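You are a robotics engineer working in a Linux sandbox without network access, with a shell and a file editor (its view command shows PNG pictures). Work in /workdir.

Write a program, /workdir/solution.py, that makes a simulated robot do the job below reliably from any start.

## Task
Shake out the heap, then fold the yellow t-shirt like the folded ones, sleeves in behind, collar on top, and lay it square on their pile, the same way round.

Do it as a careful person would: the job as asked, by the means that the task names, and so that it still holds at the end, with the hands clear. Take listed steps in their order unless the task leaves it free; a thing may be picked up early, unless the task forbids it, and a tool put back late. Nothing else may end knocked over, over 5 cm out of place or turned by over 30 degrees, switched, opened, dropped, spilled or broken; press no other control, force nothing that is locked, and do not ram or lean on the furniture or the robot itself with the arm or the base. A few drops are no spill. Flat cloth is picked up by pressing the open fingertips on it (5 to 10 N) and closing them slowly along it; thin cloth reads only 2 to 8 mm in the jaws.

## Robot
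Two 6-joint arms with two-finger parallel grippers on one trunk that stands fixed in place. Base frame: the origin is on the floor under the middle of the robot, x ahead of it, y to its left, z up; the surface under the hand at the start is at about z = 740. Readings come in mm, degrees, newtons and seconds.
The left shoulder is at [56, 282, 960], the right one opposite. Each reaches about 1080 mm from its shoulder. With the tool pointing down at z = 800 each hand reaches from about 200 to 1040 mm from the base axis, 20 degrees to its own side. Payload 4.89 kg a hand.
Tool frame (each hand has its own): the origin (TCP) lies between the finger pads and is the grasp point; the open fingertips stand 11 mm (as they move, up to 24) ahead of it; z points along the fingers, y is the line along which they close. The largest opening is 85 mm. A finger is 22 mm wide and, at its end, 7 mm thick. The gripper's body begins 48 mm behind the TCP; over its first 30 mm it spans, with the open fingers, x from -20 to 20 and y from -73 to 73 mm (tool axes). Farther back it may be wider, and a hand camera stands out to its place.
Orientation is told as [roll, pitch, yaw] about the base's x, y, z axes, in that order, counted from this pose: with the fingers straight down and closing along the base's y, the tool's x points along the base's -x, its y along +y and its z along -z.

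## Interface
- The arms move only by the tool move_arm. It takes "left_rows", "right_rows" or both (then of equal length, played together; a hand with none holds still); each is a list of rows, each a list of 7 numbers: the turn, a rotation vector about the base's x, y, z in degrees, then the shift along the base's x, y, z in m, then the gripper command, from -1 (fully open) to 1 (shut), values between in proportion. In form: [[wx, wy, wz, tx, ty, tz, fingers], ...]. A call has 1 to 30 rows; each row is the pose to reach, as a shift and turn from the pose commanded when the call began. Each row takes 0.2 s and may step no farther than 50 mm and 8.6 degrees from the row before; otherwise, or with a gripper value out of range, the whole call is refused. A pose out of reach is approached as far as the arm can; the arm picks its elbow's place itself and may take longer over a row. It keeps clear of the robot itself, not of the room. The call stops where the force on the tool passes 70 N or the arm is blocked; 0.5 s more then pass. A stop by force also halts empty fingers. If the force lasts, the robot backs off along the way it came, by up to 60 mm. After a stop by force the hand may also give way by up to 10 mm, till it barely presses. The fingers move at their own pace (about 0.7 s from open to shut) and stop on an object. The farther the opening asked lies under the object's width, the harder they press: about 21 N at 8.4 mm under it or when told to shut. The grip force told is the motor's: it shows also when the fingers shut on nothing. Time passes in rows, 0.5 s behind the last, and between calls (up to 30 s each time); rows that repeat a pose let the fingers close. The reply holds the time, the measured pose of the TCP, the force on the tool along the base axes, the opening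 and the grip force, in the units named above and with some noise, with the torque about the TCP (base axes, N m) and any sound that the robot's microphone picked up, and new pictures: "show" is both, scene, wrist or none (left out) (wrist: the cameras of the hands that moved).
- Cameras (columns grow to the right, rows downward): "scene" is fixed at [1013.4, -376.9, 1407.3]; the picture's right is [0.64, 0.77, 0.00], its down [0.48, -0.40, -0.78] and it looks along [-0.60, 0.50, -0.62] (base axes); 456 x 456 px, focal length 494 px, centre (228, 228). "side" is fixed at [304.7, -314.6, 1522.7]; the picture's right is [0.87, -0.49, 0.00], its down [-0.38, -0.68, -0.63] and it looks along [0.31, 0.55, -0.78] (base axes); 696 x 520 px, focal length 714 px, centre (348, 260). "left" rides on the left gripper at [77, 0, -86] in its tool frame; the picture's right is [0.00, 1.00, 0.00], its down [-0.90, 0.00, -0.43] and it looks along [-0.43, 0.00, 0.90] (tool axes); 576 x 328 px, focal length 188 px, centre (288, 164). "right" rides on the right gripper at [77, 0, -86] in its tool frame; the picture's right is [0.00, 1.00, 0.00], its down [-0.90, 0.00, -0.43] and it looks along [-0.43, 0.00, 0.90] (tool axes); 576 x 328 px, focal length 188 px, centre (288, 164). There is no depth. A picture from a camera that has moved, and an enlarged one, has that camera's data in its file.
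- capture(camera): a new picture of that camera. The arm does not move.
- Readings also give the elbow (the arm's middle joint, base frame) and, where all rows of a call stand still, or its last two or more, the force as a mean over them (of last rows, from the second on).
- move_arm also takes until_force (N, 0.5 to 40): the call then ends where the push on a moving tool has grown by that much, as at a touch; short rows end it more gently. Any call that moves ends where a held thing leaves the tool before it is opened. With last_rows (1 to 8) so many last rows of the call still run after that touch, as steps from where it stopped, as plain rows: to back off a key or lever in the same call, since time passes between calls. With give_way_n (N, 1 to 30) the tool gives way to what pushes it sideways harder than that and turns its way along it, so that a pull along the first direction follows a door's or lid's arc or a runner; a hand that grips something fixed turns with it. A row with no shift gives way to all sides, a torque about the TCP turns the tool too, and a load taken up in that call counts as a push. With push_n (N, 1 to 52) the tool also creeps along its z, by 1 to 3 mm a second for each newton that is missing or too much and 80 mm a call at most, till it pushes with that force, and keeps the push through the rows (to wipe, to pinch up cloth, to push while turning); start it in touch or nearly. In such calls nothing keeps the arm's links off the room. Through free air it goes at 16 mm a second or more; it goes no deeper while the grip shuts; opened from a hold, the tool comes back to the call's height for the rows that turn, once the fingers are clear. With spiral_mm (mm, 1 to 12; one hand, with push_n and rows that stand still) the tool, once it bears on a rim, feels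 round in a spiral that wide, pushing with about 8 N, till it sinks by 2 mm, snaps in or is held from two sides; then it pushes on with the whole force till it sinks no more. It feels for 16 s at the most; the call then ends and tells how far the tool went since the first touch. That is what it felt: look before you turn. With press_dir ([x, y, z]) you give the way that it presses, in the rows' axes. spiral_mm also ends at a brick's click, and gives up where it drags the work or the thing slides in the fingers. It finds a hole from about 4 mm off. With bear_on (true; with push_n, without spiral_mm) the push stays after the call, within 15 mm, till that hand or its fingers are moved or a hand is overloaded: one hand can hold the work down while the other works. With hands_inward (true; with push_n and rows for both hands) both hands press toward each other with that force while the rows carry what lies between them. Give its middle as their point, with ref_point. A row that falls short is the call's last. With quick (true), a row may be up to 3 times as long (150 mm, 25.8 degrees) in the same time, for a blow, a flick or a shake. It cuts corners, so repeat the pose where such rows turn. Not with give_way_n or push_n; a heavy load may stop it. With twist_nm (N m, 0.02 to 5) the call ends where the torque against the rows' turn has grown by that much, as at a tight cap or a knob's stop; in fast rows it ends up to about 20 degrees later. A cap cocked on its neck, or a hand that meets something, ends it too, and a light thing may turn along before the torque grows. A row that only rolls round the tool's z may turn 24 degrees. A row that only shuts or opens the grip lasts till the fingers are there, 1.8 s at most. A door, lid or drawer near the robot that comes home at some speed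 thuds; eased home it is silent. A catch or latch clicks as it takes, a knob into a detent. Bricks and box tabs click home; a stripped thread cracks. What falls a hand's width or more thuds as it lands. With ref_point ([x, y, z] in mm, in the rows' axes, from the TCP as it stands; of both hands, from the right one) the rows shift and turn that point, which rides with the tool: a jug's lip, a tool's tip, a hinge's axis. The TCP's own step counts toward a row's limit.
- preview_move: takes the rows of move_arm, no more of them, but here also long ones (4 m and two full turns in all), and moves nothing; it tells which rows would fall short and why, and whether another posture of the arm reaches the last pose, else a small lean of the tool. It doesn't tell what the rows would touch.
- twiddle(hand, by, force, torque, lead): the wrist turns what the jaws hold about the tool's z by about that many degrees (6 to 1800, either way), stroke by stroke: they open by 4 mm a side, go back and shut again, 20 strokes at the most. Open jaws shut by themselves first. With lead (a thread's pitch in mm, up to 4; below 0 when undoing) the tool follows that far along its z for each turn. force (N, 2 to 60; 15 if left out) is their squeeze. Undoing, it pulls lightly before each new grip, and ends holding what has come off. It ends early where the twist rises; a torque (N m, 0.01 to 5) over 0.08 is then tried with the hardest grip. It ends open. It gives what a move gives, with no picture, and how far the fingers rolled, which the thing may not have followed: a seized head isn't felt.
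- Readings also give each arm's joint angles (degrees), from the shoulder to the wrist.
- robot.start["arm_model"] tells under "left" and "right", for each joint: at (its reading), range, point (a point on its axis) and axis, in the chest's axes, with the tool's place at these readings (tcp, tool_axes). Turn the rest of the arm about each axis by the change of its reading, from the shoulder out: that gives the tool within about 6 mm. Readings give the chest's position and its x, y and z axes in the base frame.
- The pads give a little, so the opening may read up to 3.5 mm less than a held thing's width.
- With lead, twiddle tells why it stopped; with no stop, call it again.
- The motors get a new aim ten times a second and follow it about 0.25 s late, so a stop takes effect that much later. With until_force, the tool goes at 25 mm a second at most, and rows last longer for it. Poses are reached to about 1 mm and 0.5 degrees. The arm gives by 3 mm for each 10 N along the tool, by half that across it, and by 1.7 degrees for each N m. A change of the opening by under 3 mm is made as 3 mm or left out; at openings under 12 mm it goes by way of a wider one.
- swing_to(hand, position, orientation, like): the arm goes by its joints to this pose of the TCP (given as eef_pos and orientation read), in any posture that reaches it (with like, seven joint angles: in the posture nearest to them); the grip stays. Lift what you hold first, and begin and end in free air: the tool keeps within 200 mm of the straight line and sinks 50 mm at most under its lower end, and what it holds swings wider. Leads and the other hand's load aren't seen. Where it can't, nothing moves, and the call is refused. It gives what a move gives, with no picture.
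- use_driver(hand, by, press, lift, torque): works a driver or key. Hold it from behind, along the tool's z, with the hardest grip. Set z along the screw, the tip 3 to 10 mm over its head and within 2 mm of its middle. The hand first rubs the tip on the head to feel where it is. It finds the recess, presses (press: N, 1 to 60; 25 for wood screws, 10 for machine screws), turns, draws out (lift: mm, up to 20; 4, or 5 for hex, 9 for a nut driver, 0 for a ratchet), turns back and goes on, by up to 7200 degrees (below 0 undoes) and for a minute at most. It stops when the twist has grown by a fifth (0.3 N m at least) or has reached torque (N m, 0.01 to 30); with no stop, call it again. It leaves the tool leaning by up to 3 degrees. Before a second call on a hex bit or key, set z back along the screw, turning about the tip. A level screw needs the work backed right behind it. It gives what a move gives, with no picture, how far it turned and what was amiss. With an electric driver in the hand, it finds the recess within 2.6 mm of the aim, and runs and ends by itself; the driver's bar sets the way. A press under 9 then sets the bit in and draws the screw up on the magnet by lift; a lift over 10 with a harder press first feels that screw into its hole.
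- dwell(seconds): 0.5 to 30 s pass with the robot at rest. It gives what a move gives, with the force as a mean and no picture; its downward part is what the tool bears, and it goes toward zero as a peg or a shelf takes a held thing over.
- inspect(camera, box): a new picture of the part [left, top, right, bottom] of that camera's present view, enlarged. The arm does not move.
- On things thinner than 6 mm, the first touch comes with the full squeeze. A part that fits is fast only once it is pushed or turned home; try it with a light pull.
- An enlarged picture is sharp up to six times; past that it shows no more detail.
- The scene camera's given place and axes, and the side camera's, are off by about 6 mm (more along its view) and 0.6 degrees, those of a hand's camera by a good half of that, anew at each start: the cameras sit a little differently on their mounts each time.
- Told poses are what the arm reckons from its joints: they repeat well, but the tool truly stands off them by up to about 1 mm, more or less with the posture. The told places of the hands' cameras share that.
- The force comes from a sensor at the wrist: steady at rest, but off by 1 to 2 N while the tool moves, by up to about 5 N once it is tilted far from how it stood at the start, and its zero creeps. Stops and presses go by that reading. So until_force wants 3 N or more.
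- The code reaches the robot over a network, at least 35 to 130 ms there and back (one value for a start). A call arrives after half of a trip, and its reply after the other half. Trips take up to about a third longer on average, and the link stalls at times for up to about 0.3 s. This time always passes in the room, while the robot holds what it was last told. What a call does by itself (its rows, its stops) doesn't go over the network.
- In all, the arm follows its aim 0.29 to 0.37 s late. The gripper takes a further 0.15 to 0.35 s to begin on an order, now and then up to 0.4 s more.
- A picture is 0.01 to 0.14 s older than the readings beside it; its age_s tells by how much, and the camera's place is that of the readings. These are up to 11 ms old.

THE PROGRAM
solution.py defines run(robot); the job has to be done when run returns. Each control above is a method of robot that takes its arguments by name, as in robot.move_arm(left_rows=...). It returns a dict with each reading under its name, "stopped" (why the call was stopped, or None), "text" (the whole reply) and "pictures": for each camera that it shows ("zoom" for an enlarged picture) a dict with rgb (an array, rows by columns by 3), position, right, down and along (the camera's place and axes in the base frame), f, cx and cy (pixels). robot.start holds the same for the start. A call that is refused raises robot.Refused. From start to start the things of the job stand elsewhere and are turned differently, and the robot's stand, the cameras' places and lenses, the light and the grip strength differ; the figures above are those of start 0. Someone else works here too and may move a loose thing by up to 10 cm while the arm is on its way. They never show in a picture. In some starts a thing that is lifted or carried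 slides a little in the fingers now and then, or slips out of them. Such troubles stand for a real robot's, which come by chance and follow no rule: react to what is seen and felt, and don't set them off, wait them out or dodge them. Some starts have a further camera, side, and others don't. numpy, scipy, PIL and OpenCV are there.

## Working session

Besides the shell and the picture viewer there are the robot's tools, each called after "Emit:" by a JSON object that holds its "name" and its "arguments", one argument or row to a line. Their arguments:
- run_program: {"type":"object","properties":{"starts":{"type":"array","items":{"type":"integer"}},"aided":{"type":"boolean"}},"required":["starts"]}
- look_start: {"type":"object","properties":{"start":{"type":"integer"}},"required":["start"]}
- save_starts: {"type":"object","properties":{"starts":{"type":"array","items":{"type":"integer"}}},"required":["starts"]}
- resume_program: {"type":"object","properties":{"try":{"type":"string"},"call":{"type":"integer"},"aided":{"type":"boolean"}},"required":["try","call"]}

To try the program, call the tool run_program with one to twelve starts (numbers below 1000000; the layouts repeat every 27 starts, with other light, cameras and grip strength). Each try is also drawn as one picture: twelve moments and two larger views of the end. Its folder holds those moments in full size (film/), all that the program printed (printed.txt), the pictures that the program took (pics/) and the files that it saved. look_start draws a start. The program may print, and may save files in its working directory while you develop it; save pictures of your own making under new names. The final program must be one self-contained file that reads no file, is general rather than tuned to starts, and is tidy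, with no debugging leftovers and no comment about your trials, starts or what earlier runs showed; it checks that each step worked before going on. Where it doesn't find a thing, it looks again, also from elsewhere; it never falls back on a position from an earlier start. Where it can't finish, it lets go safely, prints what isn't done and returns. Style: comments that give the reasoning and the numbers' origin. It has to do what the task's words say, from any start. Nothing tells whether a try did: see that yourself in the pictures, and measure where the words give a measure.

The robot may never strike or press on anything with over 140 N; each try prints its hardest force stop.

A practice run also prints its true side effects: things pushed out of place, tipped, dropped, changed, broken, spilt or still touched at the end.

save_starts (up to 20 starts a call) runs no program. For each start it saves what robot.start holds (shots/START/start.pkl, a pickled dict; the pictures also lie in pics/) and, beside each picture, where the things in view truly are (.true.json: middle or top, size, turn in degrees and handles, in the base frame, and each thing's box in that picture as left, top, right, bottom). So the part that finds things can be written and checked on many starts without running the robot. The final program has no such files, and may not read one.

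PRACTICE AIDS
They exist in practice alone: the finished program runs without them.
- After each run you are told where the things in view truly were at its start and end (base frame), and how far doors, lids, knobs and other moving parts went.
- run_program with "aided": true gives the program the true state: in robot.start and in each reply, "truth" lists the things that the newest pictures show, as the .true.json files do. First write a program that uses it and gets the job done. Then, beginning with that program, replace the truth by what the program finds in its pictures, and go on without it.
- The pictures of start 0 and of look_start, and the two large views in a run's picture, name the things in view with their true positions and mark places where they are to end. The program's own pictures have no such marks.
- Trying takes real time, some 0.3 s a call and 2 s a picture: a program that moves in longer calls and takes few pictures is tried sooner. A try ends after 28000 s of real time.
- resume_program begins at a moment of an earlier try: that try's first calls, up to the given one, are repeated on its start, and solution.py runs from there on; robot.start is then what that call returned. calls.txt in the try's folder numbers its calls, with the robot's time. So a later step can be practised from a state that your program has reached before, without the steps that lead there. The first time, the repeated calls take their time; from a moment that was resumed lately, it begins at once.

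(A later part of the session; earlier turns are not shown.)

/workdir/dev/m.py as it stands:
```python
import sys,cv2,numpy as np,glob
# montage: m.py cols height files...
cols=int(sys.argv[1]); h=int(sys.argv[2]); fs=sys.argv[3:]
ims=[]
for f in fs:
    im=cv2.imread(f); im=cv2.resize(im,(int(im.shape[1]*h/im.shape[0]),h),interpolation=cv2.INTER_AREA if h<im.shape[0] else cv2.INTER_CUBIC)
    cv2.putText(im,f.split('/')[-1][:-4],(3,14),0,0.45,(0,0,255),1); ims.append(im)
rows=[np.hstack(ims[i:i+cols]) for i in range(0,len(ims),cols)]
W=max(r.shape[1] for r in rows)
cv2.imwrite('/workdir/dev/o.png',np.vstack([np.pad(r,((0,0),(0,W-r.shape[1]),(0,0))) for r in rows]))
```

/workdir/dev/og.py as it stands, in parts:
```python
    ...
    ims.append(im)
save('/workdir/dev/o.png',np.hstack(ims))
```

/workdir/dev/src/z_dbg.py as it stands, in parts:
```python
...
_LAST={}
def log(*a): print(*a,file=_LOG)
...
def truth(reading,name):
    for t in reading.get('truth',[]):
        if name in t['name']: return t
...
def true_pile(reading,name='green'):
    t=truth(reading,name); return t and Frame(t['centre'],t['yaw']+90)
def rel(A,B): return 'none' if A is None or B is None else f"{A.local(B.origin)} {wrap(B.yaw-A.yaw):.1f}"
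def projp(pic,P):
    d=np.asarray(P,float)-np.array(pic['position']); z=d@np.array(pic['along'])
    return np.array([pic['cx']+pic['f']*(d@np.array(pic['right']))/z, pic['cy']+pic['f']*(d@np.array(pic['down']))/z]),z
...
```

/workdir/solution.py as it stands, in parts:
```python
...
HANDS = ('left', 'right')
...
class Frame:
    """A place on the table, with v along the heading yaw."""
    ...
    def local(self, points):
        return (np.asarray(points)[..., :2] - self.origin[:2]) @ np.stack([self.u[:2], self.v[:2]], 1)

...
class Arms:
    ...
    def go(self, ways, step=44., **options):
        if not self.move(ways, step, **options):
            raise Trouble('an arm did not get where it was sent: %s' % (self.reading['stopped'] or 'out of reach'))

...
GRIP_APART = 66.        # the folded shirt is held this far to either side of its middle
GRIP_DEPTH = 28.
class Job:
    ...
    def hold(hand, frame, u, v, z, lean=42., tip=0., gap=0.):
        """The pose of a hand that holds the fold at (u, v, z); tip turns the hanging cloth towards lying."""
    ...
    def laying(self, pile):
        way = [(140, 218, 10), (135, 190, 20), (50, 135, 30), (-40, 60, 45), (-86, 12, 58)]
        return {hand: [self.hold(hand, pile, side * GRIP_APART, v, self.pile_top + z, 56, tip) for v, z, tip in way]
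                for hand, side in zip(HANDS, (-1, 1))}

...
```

```bash
cd /workdir; ls runs/016_start7; cut -c1-260 runs/016_start7/log.txt | grep -v "^   T"; cat > dev/km.py <<'E'
import sys,cv2,numpy as np,glob
# km.py height tags(comma or all) dirs... : one row per run
h=int(sys.argv[1]); tags=sys.argv[2].split(','); rows=[]
for d in sys.argv[3:]:
    ims=[]
    for f in sorted(glob.glob(d+'/k[0-9]*.png')):
        if tags!=['all'] and f[:-4].split('_')[-1] not in tags: continue
        im=cv2.imread(f); H,W=im.shape[:2]
        if W>H*1.2: im=im[:,(W-int(H*1.15))//2:(W+int(H*1.15))//2]
        im=cv2.resize(im,(int(im.shape[1]*h/H),h),interpolation=cv2.INTER_AREA if h<H else cv2.INTER_CUBIC)
        cv2.putText(im,d.split('start')[-1]+' '+f.split('/')[-1][1:-4],(3,14),0,0.5,(0,0,255),1); ims.append(im)
    if ims: rows.append(np.hstack(ims))
per=max(1,1900//max(r.shape[1] for r in rows))
rows=[np.hstack(rows[i:i+per]) for i in range(0,len(rows),per)]
W=max(r.shape[1] for r in rows)
cv2.imwrite('/workdir/dev/o.png',np.vstack([np.pad(r,((0,0),(0,W-r.shape[1]),(0,0))) for r in rows]))
E
python3 dev/km.py 320 all runs/016_start*
```

```text
calls.txt
film
film.png
k01_side1.png
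k02_strip.png
k03_bundle.png
k04_twisted.png
k05_pile.png
log.txt
pics
printed.txt
solution.py
  [   3r   3.1s] n=12 ok=True  | l tip [429.7 329.5 949.9] miss 0.6 F [ 0.2 -0.6  0.3] g 85.2/0.0 sf -230 | r tip [ 601.   -12.5 1183.3] miss 0.6 F [-0.1 -0.2  0.2] g 85.2/0.1 sf -66
# shirt (frame=F(466.8,-172.5,45.9) share=1.00 cover=0.92 error=2.13) False
  [   6r   5.6s] n=8 ok=True  | l tip [429.8 330.3 950.1] miss 0.4 F [ 0.4 -0.8  0.1] g 85.2/0.0 sf -450 | r tip [ 613.2  -21.8 1182.7] miss 0.5 F [-0.3 -0.3  0.2] g 85.2/0.0 sf -62
# shirt (frame=F(467.1,-170.7,45.9) share=0.98 cover=0.98 error=2.60) True
  [   8r   7.2s] n=4 ok=True  | l tip [430.8 329.8 950. ] miss 0.8 F [ 0.3 -0.6 -0.4] g 85.2/0.2 sf -450 | r tip [ 613.2  -19.7 1182.6] miss 0.4 F [ 0.   0.3 -0.3] g 85.2/0.0 sf -61
  [  12r  10.8s] n=14 ok=True  | l tip [430.  330.2 949.9] miss 0.2 F [ 0.4 -0.8 -0.5] g 85.2/0.0 sf -450 | r tip [ 617.7   -2.9 1043.1] miss 0.6 F [ 0.1 -0.4  0.6] g 85.2/0.2 sf -61
  [  18r  16.3s] n=24 ok=True  | l tip [430.  330.2 949.8] miss 0.3 F [ 0.  -0.1 -0.3] g 85.2/0.1 sf -450 | r tip [ 629.7  -15.4 1042.9] miss 0.4 F [-0.5 -0.4 -0.2] g 85.2/0.0 sf -128
# mount [ 1.9  3.4 -5.9  0.2 -0.1 -0.1] 0.97
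  [  22r  19.6s] n=12 ok=True  | l tip [430.1 330.1 949.8] miss 0.3 F [ 0.  -0.6 -0.1] g 85.2/0.1 sf -450 | r tip [ 745.6 -349.5 1023.5] miss 0.8 F [0.1 0.8 0.4] g 85.2/0.0 sf -126
  [  24r  21.1s] n=4 ok=True  | l tip [430.  330.2 949.8] miss 0.3 F [-0.2 -0.8 -0.2] g 85.2/0.1 sf -450 | r tip [ 774.8 -339.7 1092.9] miss 0.7 F [-0.5 -0.4  0.1] g 85.2/0.0 sf -85
# pile (frame=F(775.8,-337.9,46.2) share=1.00 cover=1.00 error=1.46)
  [  28r  24.4s] n=12 ok=True  | l tip [429.3 329.8 950.7] miss 1.0 F [ 0.2  0.  -0.2] g 85.2/0.0 sf -450 | r tip [ 613.   -19.9 1183.1] miss 0.4 F [-0.2 -0.2 -0.7] g 85.2/0.1 sf -61
# shirt (frame=F(465.8,-173.1,46.1) share=1.00 cover=1.00 error=1.42) True
  [  32r  28.0s] n=14 ok=True  | r tip [369.1 -45.5 789.6] miss 0.5 F [-0.1  0.   0. ] g 40.5/0.1 sf -61 | l tip [522.3 228.3 790. ] miss 0.4 F [-0.1 -0.5  0.2] g 39.5/0.0 sf -404
  [  35r  29.3s] n=3 ok=True  | r tip [369.4 -44.9 746. ] miss 0.6 F [-0.5 -0.1  0.2] g 40.8/0.0 sf -428 | l tip [522.3 228.2 745.7] miss 0.5 F [-0.7 -0.2  0.8] g 39.5/0.1 sf -413
  [  67r  33.0s] n=12 ok=True {'push_n': 6, 'press_dir': [0, 0, -1]} | r tip [384.1 -58.2 742.3] miss 3.9 F [-1.5  0.6  5.5] g 4.0/24.2 sf -433 | l tip [537.7 214.4 742.1] miss 4.1 F [0.2 0.5 6.5] g 4.5/6.6 sf -398
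  [  95r  34.5s] n=4 ok=True  | r tip [343.7 -22.5 745.6] miss 2.8 F [-0.1 -0.4 -0.8] g 3.5/23.3 sf -428 | l tip [495.7 252.5 745.3] miss 2.9 F [ 0.1 -0.6  0.5] g 4.5/5.6 sf -398
  [ 144r  38.0s] n=14 ok=True  | r tip [419.2 -94.9 753. ] miss 2.5 F [-0.8  0.3 -1.7] g 3.5/24.1 sf -382 | l tip [659.7  94.2 752.9] miss 2.4 F [ 0.1 -2.   1.7] g 4.0/5.7 sf -40
  [ 165r  41.2s] n=11 ok=True  | l tip [687.6  67.2 821.3] miss 2.5 F [-0.4 -2.6  0.9] g 22.0/0.0 sf 6 | r tip [ 446.9 -121.3  821. ] miss 2.6 F [-1.  -0.2 -1.4] g 22.5/0.0 sf -351
  [ 169r  44.5s] n=12 ok=True  | l tip [428.7 329.5 947.3] miss 3.1 F [-0.1 -0.1  0.1] g 85.2/0.0 sf 13 | r tip [ 571.7   15.7 1180.6] miss 2.5 F [-0.6 -0.2 -0.7] g 85.2/0.0 sf -69
  [ 175r  48.7s] n=16 ok=True  | r tip [ 557.5 -227.   790.1] miss 0.4 F [-0.3  0.1  0.7] g 39.5/0.1 sf -70 | l tip [825.7 -63.9 790.2] miss 0.6 F [-0.6 -0.1 -0.3] g 40.0/0.0 sf 1
  [ 180r  50.0s] n=3 ok=True  | r tip [ 557.3 -226.9  746.2] miss 0.3 F [ 0.7 -0.6  0.2] g 39.5/0.0 sf -379 | l tip [825.7 -64.4 746.7] miss 0.9 F [0.  0.1 0.1] g 40.0/0.0 sf -4
  [ 214r  53.8s] n=12 ok=True {'push_n': 6, 'press_dir': [0, 0, -1]} | r tip [ 543.7 -212.9  742. ] miss 4.1 F [ 1.6 -1.8  6.1] g 3.2/23.7 sf -383 | l tip [811.5 -49.5 742.4] miss 3.7 F [ 0.  -0.3  5.5] g 3.5/23.5 sf -6
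  [ 251r  57.4s] n=14 ok=True  | r tip [ 467.2 -140.1  753.4] miss 1.8 F [2.  1.  1.8] g 3.2/23.6 sf -397 | l tip [645.9 108.5 751.6] miss 3.5 F [-2.5  1.  -0.9] g 3.5/23.2 sf -41
  [ 269r  60.7s] n=11 ok=True  | l tip [617.8 135.3 819.2] miss 4.3 F [-1.2  1.3 -2. ] g 22.5/0.1 sf -398 | r tip [ 438.7 -113.9  820.7] miss 3.0 F [1.  0.9 0.5] g 22.0/0.1 sf -419
  [ 273r  64.2s] n=14 ok=True  | l tip [429.  329.7 946.1] miss 4.1 F [ 0.2 -0.2  0. ] g 85.2/0.0 sf -437 | r tip [ 572.6   35.5 1020.7] miss 2.5 F [-0.6 -0.1  0.1] g 84.8/0.0 sf -149
# shape (frame=F(420.8,-134.7,46.4) length=442.69 widths=[174.9 192.9] bulge=0.99)
  [ 279r  67.8s] n=14 ok=True  | l tip [380.  -90.3 793. ] miss 0.1 F [-0.9  0.2  0.5] g 40.0/0.0 sf -302 | r tip [ 466.4 -173.1  792.5] miss 0.8 F [-0.1  0.1  0.7] g 40.5/0.1 sf -150
  [ 283r  69.0s] n=3 ok=True  | l tip [380.7 -90.5 749.2] miss 0.7 F [ 0.  -0.3  0.1] g 40.0/0.1 sf -309 | r tip [ 466.9 -172.9  749.3] miss 0.3 F [-0.3 -0.4 -0.2] g 40.5/0.0 sf -437
  [ 309r  72.1s] n=12 ok=True {'push_n': 6, 'press_dir': [0, 0, -1]} | l tip [394.8 -76.4 743.8] miss 5.3 F [-2.  -1.2  6.3] g 6.8/4.4 sf -313 | r tip [ 480.6 -159.1  744.1] miss 5.0 F [-1.1 -1.2  5.6] g 7.5/3.4 sf -422
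# hem drag 0.00
  [ 352r  77.2s] n=22 ok=True  | l tip [634.  177.1 762. ] miss 3.1 F [-0.7 -0.2  0.3] g 3.2/23.9 sf -286 | r tip [721.3  94.4 763.1] miss 2.0 F [-0.6 -0.8  0.7] g 4.0/23.7 sf -73
  [ 379r  80.5s] n=11 ok=True  | l tip [661.5 205.1 810.5] miss 2.1 F [-1.   0.  -0.8] g 24.5/0.0 sf -265 | r tip [748.3 122.5 810.5] miss 2.2 F [ 0.  -0.5 -0.7] g 24.0/0.0 sf -28
  [ 383r  84.2s] n=15 ok=True  | l tip [429.5 330.5 947. ] miss 3.1 F [ 0.1 -0.5 -0.6] g 85.2/0.0 sf -253 | r tip [664.9 122.8 980.4] miss 2.8 F [ 0.2 -0.4 -0.2] g 84.8/0.2 sf -20
# shape (frame=F(564.1,15.1,45.6) length=229.84 widths=[188.2 192.3] bulge=4.92)
  [ 389r  86.6s] n=8 ok=True  | r tip [637.7  89.6 770.1] miss 0.5 F [ 0.6 -1.  -0.2] g 84.8/0.1 sf -52
  [ 412r  88.7s] n=12 ok=False {'until_force': 4} | r tip [638.3  89.5 750.7] miss 25.7 F [-0.3 -0.2  2.7] g 85.2/0.3 sf -142
  [ 476r  94.0s] n=23 ok=True  | r tip [616.4  40.5 750.3] miss 0.6 F [0.5 0.9 1.5] g 85.2/0.7 sf -144
  [ 486r  95.1s] n=2 ok=True  | r tip [616.5  40.  800.2] miss 0.7 F [ 0.4 -0.4 -1. ] g 84.8/0.1 sf -186
  [ 490r  98.7s] n=15 ok=True  | l tip [430.2 330.1 950.3] miss 0.4 F [-0.2 -0.3 -0.6] g 85.2/0.1 sf -450 | r tip [ 784.4 -346.4 1022.1] miss 1.0 F [-0.3  0.1 -0.8] g 84.8/0.0 sf -111
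# pile (frame=F(776.5,-337.1,46.1) share=1.00 cover=1.00 error=1.16)
# near 0.00
  [ 495r 101.9s] n=12 ok=True  | l tip [430.3 330.  950.3] miss 0.4 F [-0.2  0.  -0.5] g 85.2/0.1 sf -448 | r tip [630.5  27.3 982.7] miss 0.5 F [ 0.8 -0.5  0.3] g 84.8/0.1 sf -110
# shape (frame=F(683.5,122.1,-128.8) length=234.07 widths=[189.4 192.4] bulge=1.68)
  [ 500r 104.8s] n=10 ok=True  | l tip [637.9 157.2 809.3] miss 0.8 F [-2.   1.4 -1.6] g 55.2/0.2 sf -436 | r tip [734.9  79.8 801.8] miss 0.7 F [ 0.3 -0.2  0.5] g 55.5/0.0 sf -65
  [ 505r 106.0s] n=3 ok=True  | l tip [638.  157.2 765.1] miss 0.8 F [-2.   1.6 -1.6] g 55.2/0.1 sf -432 | r tip [734.5  79.8 758.2] miss 0.6 F [ 0.5 -0.4  0.1] g 55.5/0.1 sf -68
  [ 543r 109.1s] n=12 ok=True {'push_n': 6, 'press_dir': [0, 0, -1]} | l tip [621.2 136.9 755.5] miss 9.9 F [0.1 3.1 6.2] g 4.8/16.1 sf -432 | r tip [718.3  59.2 749.2] miss 8.9 F [-0.1  1.9  4.8] g 6.5/19.3 sf -71
  [ 592r 112.0s] n=11 ok=True  | l tip [524.9  17.3 999.9] miss 3.6 F [-1.2  1.  -2.4] g 4.5/14.8 sf -420 | r tip [621.8 -60.8 992.5] miss 3.8 F [ 0.4 -0.7 -0.4] g 6.0/18.8 sf -96
  [ 633r 115.2s] n=13 ok=True  | l tip [ 828.6 -196.2 1009.8] miss 1.0 F [-2.4  1.4 -2.8] g 4.5/14.9 sf -97 | r tip [ 920.1 -281.3 1000.4] miss 1.2 F [-0.5  0.  -0.7] g 6.0/17.7 sf -22
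  [ 694r 120.2s] n=18 ok=True  | l tip [ 666.2 -361.9  798.4] miss 1.2 F [-1.7  0.8 -1.9] g 4.0/23.0 sf -93 | r tip [ 765.3 -444.5  794. ] miss 0.9 F [ 0.3  0.3 -0.9] g 5.2/16.8 sf -48
  [ 719r 123.8s] n=12 ok=True  | l tip [ 625.  -404.3  850. ] miss 0.6 F [-2.2  1.5 -3.1] g 24.0/0.1 sf -83 | r tip [ 724.1 -487.4  845.7] miss 0.4 F [ 1.  -1.1 -1.5] g 24.5/0.0 sf -331
  [ 723r 128.5s] n=20 ok=True  | l tip [430.6 329.9 949.8] miss 0.6 F [ 0.1 -1.1 -0.1] g 85.2/0.1 sf -85 | r tip [ 786.2 -345.4 1022.6] miss 0.9 F [-0.1  0.2 -0.8] g 85.2/0.0 sf -110
# shape (frame=F(699.2,-420.4,44.1) length=231.40 widths=[180.6 229.2] bulge=4.09)
```

View /workdir/dev/o.png

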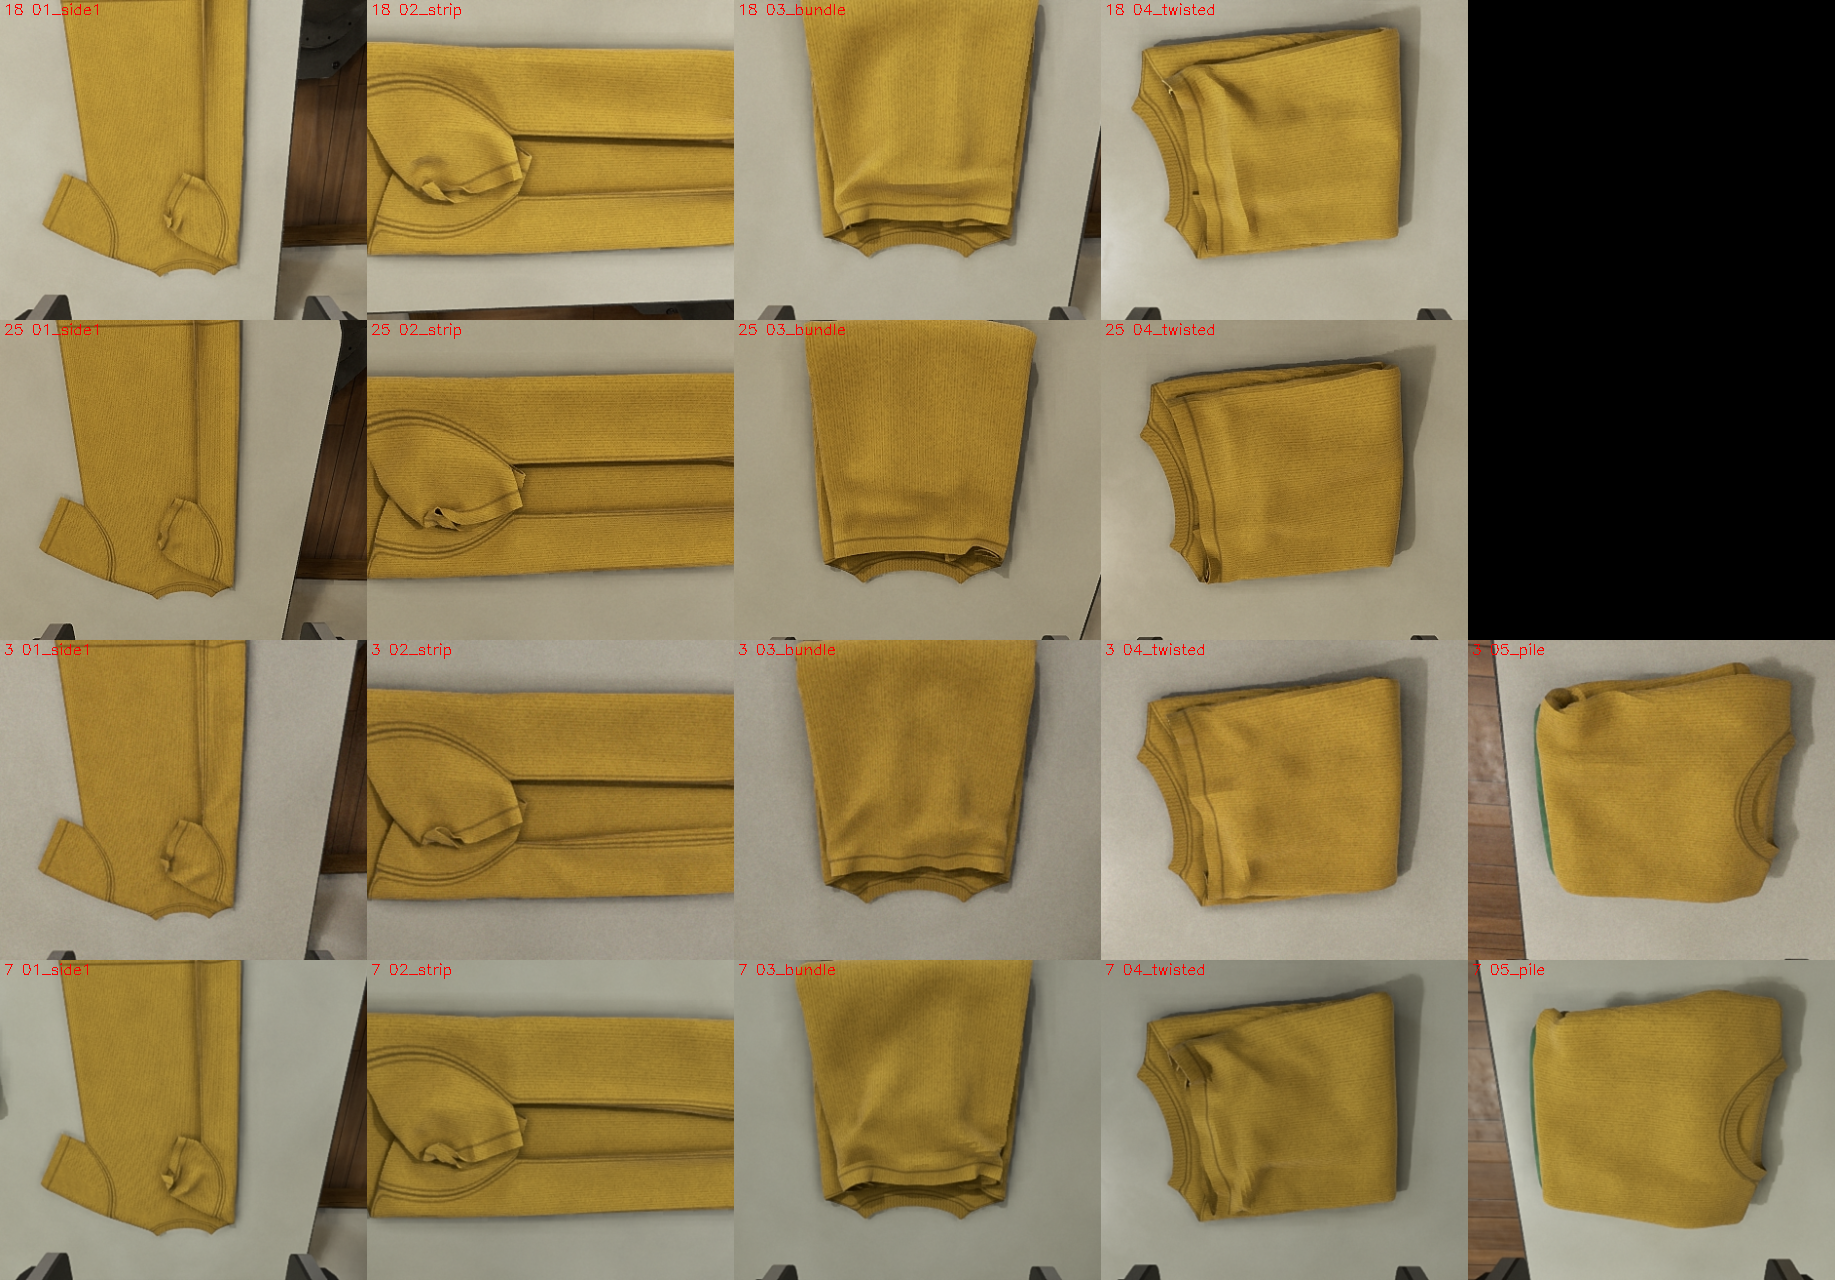

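```bash
cd /workdir; for s in 18 25 3; do echo == $s; grep "^#" runs/016_start$s/log.txt | tail -8; tail -9 runs/016_start$s/log.txt | cut -c1-330; done; grep "T pile" runs/016_start7/log.txt; ls runs/016_start7/film
```

```text
== 18
# shape (frame=F(366.3,-185.7,42.7) length=444.02 widths=[173.7 195.9] bulge=1.47)
# hem drag 0.00
# shape (frame=F(517.3,-47.4,42.0) length=232.70 widths=[185.6 194.1] bulge=2.05)
# pile (frame=F(875.8,-504.6,55.2) share=1.00 cover=1.00 error=0.91)
# near 135.00
# top 779.87
# pile (frame=F(845.9,-468.0,56.4) share=1.00 cover=1.00 error=1.41)
# shape (frame=F(641.8,50.5,-133.0) length=235.35 widths=[185.2 194.5] bulge=0.89)
  [ 513r 117.8s] n=6 ok=True  | l tip [430.  329.9 950.2] miss 0.2 F [-0.5  0.   0. ] g 85.3/0.1 sf -450 | r tip [ 797.  -410.  1023.3] miss 0.6 F [ 0.3 -0.4  0. ] g 85.3/0.1 sf -104
  [ 516r 119.8s] n=6 ok=True  | l tip [430.  330.  950.2] miss 0.2 F [0.1 0.2 0.1] g 85.3/0.0 sf -450 | r tip [ 841.4 -469.  1092.6] miss 0.9 F [ 0.1 -0.4 -0.4] g 85.3/0.0 sf -29
# pile (frame=F(845.9,-468.0,56.4) share=1.00 cover=1.00 error=1.41)
  [ 521r 123.6s] n=14 ok=True  | l tip [430.  330.1 949.2] miss 0.8 F [-0.4  0.3  0.2] g 85.3/0.2 sf -450 | r tip [584.1 -39.4 982.8] miss 0.4 F [ 0.5 -0.5 -0.4] g 85.3/0.0 sf -29
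# shape (frame=F(641.8,50.5,-133.0) length=235.35 widths=[185.2 194.5] bulge=0.89)
   T twisted {'name': 'yellow t-shirt', 'centre': [571.0, -26.0, 751.0], 'corners': [[570.0, 104.0, 756.0], [427.0, -48.0, 743.0], [565.0, -169.0, 743.0], [706.0, -9.0, 755.0]], 'top_z': 776.0, 'own_corners': [[510.0, -86.0, 744.0], [527.0, -112.0, 745.0], [536.0, -27.0, 754.0], [562.0, -69.0, 761.0]], 'lies_open': 0.29, 'neck':
  [ 526r 126.6s] n=10 ok=True  | l tip [599.4  89.3 809.9] miss 0.7 F [0.8 0.7 2.3] g 55.1/0.1 sf -440 | r tip [689.9   4.9 801.6] miss 0.5 F [0.  0.1 0.4] g 54.8/0.2 sf -146
  [ 533r 128.0s] n=3 ok=True  | l tip [599.5  89.5 765.7] miss 0.4 F [0.9 0.7 2.7] g 55.1/0.1 sf -435 | r tip [690.1   5.  758. ] miss 0.4 F [ 0.4 -0.3  0.6] g 54.8/0.0 sf -149
  [ 568r 131.1s] n=12 ok=True {'push_n': 6, 'press_dir': [0, 0, -1]} | l tip [580.4  69.1 758.9] miss 6.5 F [1.  0.5 2.6] g 0.0/6.6 sf -435 | r tip [672.3 -14.4 749.3] miss 8.8 F [0.7 1.5 5.3] g 7.2/18.8 sf -152
== 25
# shape (frame=F(412.6,-175.9,48.6) length=443.09 widths=[175.9 188.9] bulge=0.68)
# hem drag 0.00
# shape (frame=F(550.4,-17.9,47.2) length=229.71 widths=[184.3 191. ] bulge=1.32)
# pile (frame=F(856.1,-396.2,23.5) share=1.00 cover=1.00 error=0.97)
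# near 85.00
# top 779.57
# pile (frame=F(836.0,-373.3,23.3) share=1.00 cover=1.00 error=1.05)
# shape (frame=F(669.9,92.2,-127.5) length=232.90 widths=[185.3 192. ] bulge=0.73)
  [ 518r 114.9s] n=12 ok=True  | l tip [429.8 330.1 950.6] miss 0.6 F [ 0.  -0.2 -0.1] g 85.2/0.1 sf -450 | r tip [616.6  -3.7 982.1] miss 1.1 F [ 0.2 -0.4 -0.6] g 85.2/0.1 sf -96
# shape (frame=F(669.9,92.2,-127.5) length=232.90 widths=[185.3 192. ] bulge=0.73)
   T twisted {'name': 'yellow t-shirt', 'centre': [605.0, 10.0, 751.0], 'corners': [[590.0, 135.0, 752.0], [464.0, -22.0, 746.0], [611.0, -131.0, 746.0], [734.0, 35.0, 746.0]], 'top_z': 781.0, 'own_corners': [[537.0, -53.0, 744.0], [570.0, -89.0, 746.0], [563.0, 12.0, 752.0], [605.0, -30.0, 759.0]], 'lies_open': 0.28, 'neck': [5
  [ 522r 117.8s] n=10 ok=True  | l tip [623.8 126.7 809.2] miss 0.3 F [-0.8  0.3 -0.4] g 55.3/0.0 sf -437 | r tip [722.4  50.5 802. ] miss 1.2 F [ 0.3 -0.3 -0.5] g 54.7/0.1 sf -93
  [ 528r 119.1s] n=3 ok=True  | l tip [623.9 126.7 765.5] miss 0.4 F [-0.9  0.1  0.1] g 55.3/0.0 sf -433 | r tip [722.6  50.8 758.5] miss 1.1 F [ 0.  -0.2 -0.6] g 54.7/0.0 sf -96
  [ 568r 122.2s] n=12 ok=True {'push_n': 6, 'press_dir': [0, 0, -1]} | l tip [607.3 105.4 757.1] miss 8.3 F [0.8 1.5 5.9] g 4.4/28.0 sf -433 | r tip [706.4  29.7 748.7] miss 9.4 F [0.6 1.7 5.9] g 6.0/26.7 sf -99
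  [ 602r 125.1s] n=11 ok=True  | l tip [514.3 -15.7 999.9] miss 3.5 F [-0.4  0.6 -0.9] g 4.4/27.5 sf -405 | r tip [611.6 -91.1 992.1] miss 4.1 F [ 0.3 -0.1 -1.1] g 6.0/25.6 sf -123
  [ 640r 129.1s] n=17 ok=False  | l tip [ 906.4 -244.1 1008.4] miss 37.9 F [-0.3  0.1 -0.2] g 4.1/26.1 sf 54 | r tip [ 968.3 -361.3 1000.4] miss 28.1 F [-0.1  0.8 -0.8] g 5.6/24.8 sf 28
      >> ['left hand out of reach, approached as far as the arm can: row 16 (row 16: joint 3 at its end (1 is at the shoulder); short by 9.0 mm and 1.0 degrees)']
== 3
# shirt (frame=F(474.7,-137.2,43.5) share=1.00 cover=1.00 error=1.56) True
# shape (frame=F(434.5,-95.5,43.4) length=443.98 widths=[183.  193.9] bulge=1.23)
# hem drag 0.00
# shape (frame=F(585.2,46.0,43.1) length=230.40 widths=[192.2 192.4] bulge=2.39)
# pile (frame=F(796.5,-370.3,48.8) share=1.00 cover=1.00 error=1.05)
# near 0.00
# shape (frame=F(711.7,148.3,-131.7) length=234.61 widths=[191.2 193.7] bulge=1.24)
# shape (frame=F(729.6,-449.4,50.4) length=226.26 widths=[185.5 214.5] bulge=2.34)
  [ 536r 114.3s] n=11 ok=True  | l tip [ 548.7   52.4 1002.5] miss 0.9 F [ 0.1 -0.6  0.1] g 2.9/29.1 sf -421 | r tip [640.8 -31.1 992.7] miss 3.5 F [-0.7  0.3 -1. ] g 4.8/33.2 sf -62
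  [ 578r 118.8s] n=14 ok=True  | l tip [ 841.6 -227.1 1008.6] miss 0.8 F [-0.9 -0.8  1. ] g 2.9/28.3 sf -67 | r tip [ 938.3 -307.2 1000.6] miss 1.3 F [-1.7 -0.3 -1.6] g 4.8/33.6 sf -6
  [ 632r 123.2s] n=18 ok=True  | l tip [ 687.4 -400.6  799.5] miss 1.2 F [0.6 0.4 1.8] g 2.9/27.2 sf -46 | r tip [ 789.4 -478.1  793.3] miss 0.8 F [-2.8 -0.8 -2.9] g 4.3/32.5 sf -32
  [ 654r 127.9s] n=12 ok=True  | l tip [ 648.6 -444.4  850.9] miss 1.0 F [-1.  -0.6  0.5] g 23.5/0.0 sf -35 | r tip [ 750.7 -523.7  844.7] miss 1.4 F [-2.8 -0.9 -3.4] g 24.5/0.1 sf -289
  [ 660r 133.1s] n=22 ok=True  | l tip [430.5 329.1 950.3] miss 1.1 F [-0.3  0.3  0.2] g 85.2/0.1 sf -35 | r tip [ 805.4 -379.7 1022.6] miss 1.4 F [-0.5 -0.2 -0.4] g 85.2/0.0 sf -94
# shape (frame=F(729.6,-449.4,50.4) length=226.26 widths=[185.5 214.5] bulge=2.34)
   T pile {'name': 'yellow t-shirt', 'centre': [798.0, -360.0, 792.0], 'corners': [[797.0, -216.0, 773.0], [673.0, -373.0, 795.0], [795.0, -494.0, 793.0], [946.0, -350.0, 775.0]], 'top_z': 821.0, 'own_corners': [[808.0, -262.0, 788.0], [889.0, -334.0, 787.0], [808.0, -303.0, 795.0], [860.0, -331.0, 791.0]], 'lies_open': 0.3, 'ne
   T pile {'name': 'folded green t-shirt', 'centre': [796.0, -372.0, 771.0], 'yaw': -43.0}
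   T pile {'name': 'folded blue t-shirt', 'centre': [809.0, -368.0, 750.0], 'yaw': -45.0}
   T pile {'name': 'yellow t-shirt', 'centre': [780.0, -338.0, 794.0], 'corners': [[651.0, -342.0, 804.0], [760.0, -473.0, 800.0], [931.0, -347.0, 775.0], [790.0, -189.0, 773.0]], 'top_z': 821.0, 'own_corners': [[783.0, -229.0, 786.0], [890.0, -351.0, 786.0], [807.0, -284.0, 794.0], [831.0, -310.0, 787.0]], 'lies_open': 0.31, 'neck': [863.0, -259.0, 762.0]}
   T pile {'name': 'folded green t-shirt', 'centre': [776.0, -350.0, 771.0], 'yaw': -49.0}
   T pile {'name': 'folded blue t-shirt', 'centre': [791.0, -349.0, 750.0], 'yaw': -51.0}
00_0s.png
01_11s.png
02_16s.png
03_33s.png
04_49s.png
05_54s.png
06_68s.png
07_77s.png
08_94s.png
09_109s.png
10_115s.png
11_129s.png
```

View /workdir/runs/016_start7/film.png

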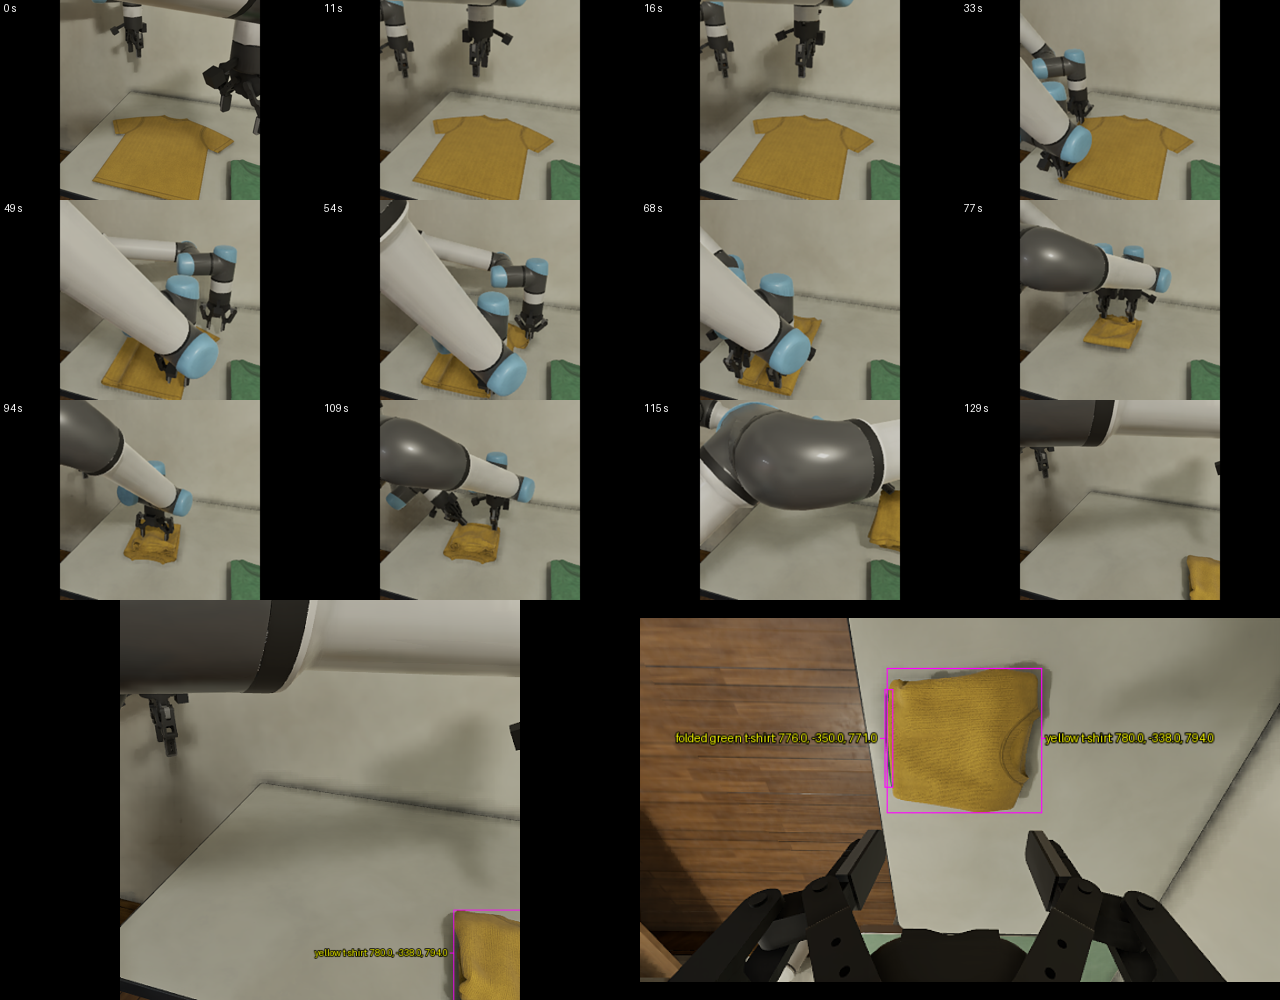

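```bash
cd /workdir; tail -14 runs/016_start3/calls.txt; grep -B8 -A1 "# top" runs/016_start18/log.txt | cut -c1-200; python3 dev/m.py 4 400 runs/016_start3/pics/000_s*.png runs/016_start25/pics/000_s*.png; cat >> dev/src/z_dbg.py <<'E'
def watch(job,tag,P,frame,size=420,cams=('side',)):
    robot=job.robot
    for c in cams:
        r=robot.capture(camera=c); pic=r['pictures'][c]
        uv,z=projp(pic,P); q=size/2*pic['f']/z; H,W=pic['rgb'].shape[:2]
        q=min(q,H/2-1); x=np.clip(uv[0],q,W-q); y=np.clip(uv[1],q,H-q)
        z=robot.inspect(camera=c,box=[int(x-q),int(y-q),int(x+q),int(y+q)])['pictures']['zoom'] if c in('side','scene') else pic
        _LAST['n']=_LAST.get('n',0)+1
        cv2.imwrite(f"k{_LAST['n']:02d}_{tag}.png",z['rgb'][:,:,::-1])
    tell(r,tag,frame)
def tell(r,tag,frame):
    t=truth(r,'yellow')
    if t:
        c=np.array(t['own_corners']+[t['neck']]); c=np.c_[frame.local(c),c[:,2]].round().astype(int)
        k=np.array(t['corners']); k=frame.local(k).round().astype(int)
        log('   W',tag,'hem',*c[:2].tolist(),'slv',*c[2:4].tolist(),'neck',c[4].tolist(),'top',t['top_z'],'box',*k.tolist(),'pile',rel(frame,true_pile(r)))
E
cat > dev/src/t2.py <<'E'
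def run(robot):
    self=Job(robot); self.pile_top=780
    frame=Frame((711.7,148.3),-131.7+180); pile=Frame((796.5,-370.3),48.8)
    sides_ = dict(zip(HANDS, (-GRIP_APART, GRIP_APART)))
    watch(self,'pinched',frame(0,-100,760),frame,cams=('scene',))
    way={hand: [self.hold(hand, frame, u, -GRIP_DEPTH - 152 * (1 - np.cos(angle)),
                                       self.table + 6 + 250 * np.sin(angle))
                             for angle in np.linspace(0, np.pi / 2, 12)[1:]] for hand, u in sides_.items()}
    self.arms.go({h:w[:6] for h,w in way.items()}); watch(self,'half',frame(0,-150,830),frame,cams=('scene',))
    self.arms.go({h:w[6:] for h,w in way.items()}); watch(self,'up',frame(0,-180,870),frame,cams=('scene',))
    ways = self.laying(pile)
    self.arms.go({hand: way[:1] for hand, way in ways.items()}, step=30); watch(self,'hang',pile(0,100,870),pile,cams=('side','right'))
    for i in range(1,4):
        self.arms.go({hand: way[i:i+1] for hand, way in ways.items()}, step=20); watch(self,f'lay{i}',pile(0,60,840),pile,cams=('side','right'))
E
cat dev/src/{a_base,b_vision,c_job,z_dbg,t2}.py > solution.py
```

```text
47 100.3 s capture
48 104.0 s move_arm
49 104.0 s capture
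50 104.1 s inspect
51 106.8 s move_arm
52 108.2 s move_arm
53 111.4 s move_arm
54 114.3 s move_arm
55 118.8 s move_arm
56 123.2 s move_arm
57 127.9 s move_arm
58 133.1 s move_arm
59 133.1 s capture
60 133.2 s inspect
  [ 488r 102.0s] n=2 ok=True  | r tip [571.6 -25.9 799.4] miss 1.4 F [ 0.1 -0.4 -0.3] g 85.3/0.1 sf -263
  [ 493r 106.3s] n=17 ok=True  | l tip [429.9 330.1 950.3] miss 0.3 F [-0.2 -0.3  0.3] g 85.3/0.1 sf -450 | r tip [ 884.3 -511.8 1021.7] miss 1.4 F [ 0.  -0.4  0.6] g 85.3/0.0 sf -18
# pile (frame=F(875.8,-504.6,55.2) share=1.00 cover=1.00 error=0.91)
# near 135.00
  [ 497r 108.9s] n=8 ok=True  | r tip [ 876.  -504.7  798.2] miss 1.2 F [ 0.1 -0.4  0.6] g 85.3/0.1 sf -17
  [ 500r 111.0s] n=12 ok=False {'until_force': 8} | r tip [ 875.5 -504.8  779.9] miss 27.9 F [ 0.8 -0.6  0.9] g 85.3/0.1 sf -89
  [ 508r 114.7s] n=15 ok=True  | r tip [ 780.5 -396.2  779.8] miss 0.8 F [ 0.5 -0.9  0.9] g 85.3/0.0 sf -98
  [ 510r 115.9s] n=2 ok=True  | r tip [ 780.5 -396.2  829.4] miss 0.9 F [-0.1  0.1 -0.5] g 85.3/0.0 sf -183
# top 779.87
  [ 513r 117.8s] n=6 ok=True  | l tip [430.  329.9 950.2] miss 0.2 F [-0.5  0.   0. ] g 85.3/0.1 sf -450 | r tip [ 797.  -410.  1023.3] miss 0.6 F [ 0.3 -0.4  0. ] g 85.3/0.1 sf -104
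```

View /workdir/dev/o.png

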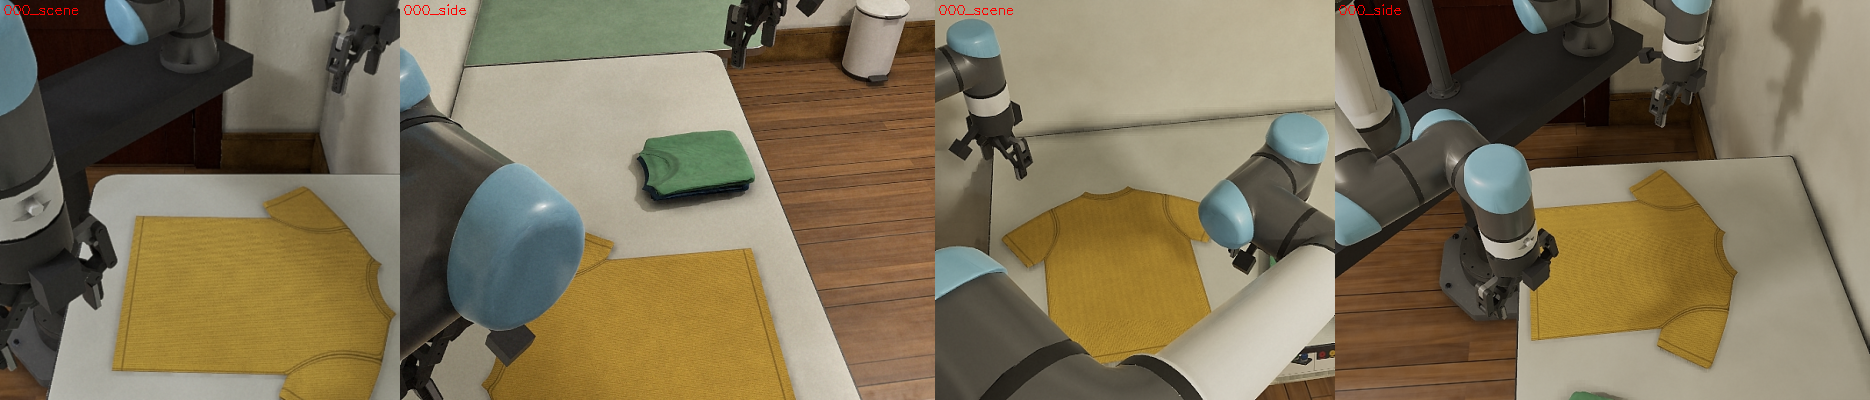

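```bash
cd /workdir && ls && ls dev dev/src runs | head -100 && wc -l dev/src/*.py
```

```text
__pycache__
dev
pics
runs
shots
solution.py
start0
dev:
a.png
b.png
col.py
e1.py
e2.py
e3.py
e4.py
e5.py
e6.py
e7.py
km.py
lib0.py
m.py
o.png
og.py
reach.py
sheet.py
sheet0.png
sheet1.png
sheet2.png
sheet23.png
sheet3.png
src
tv.py
tv2.py
tv3.py
tv4.py
tv5.py
vis.py

dev/src:
a_base.py
b_vision.py
c_job.py
t1.py
t2.py
z_dbg.py

runs:
002_start1
004_start0
005_start7
006_start7
006_start9
007_start7
008_start7
009_start7
010_start7
011_start7
012_start7
014_start0
014_start1031
014_start13
014_start16
014_start18
014_start21
014_start23
014_start24
014_start25
014_start3
014_start400003
014_start8
015_start18
015_start25
015_start3
015_start7
016_start18
016_start25
016_start3
016_start7
  187 dev/src/a_base.py
  192 dev/src/b_vision.py
  262 dev/src/c_job.py
   16 dev/src/t1.py
   14 dev/src/t2.py
   84 dev/src/z_dbg.py
  755 total
```

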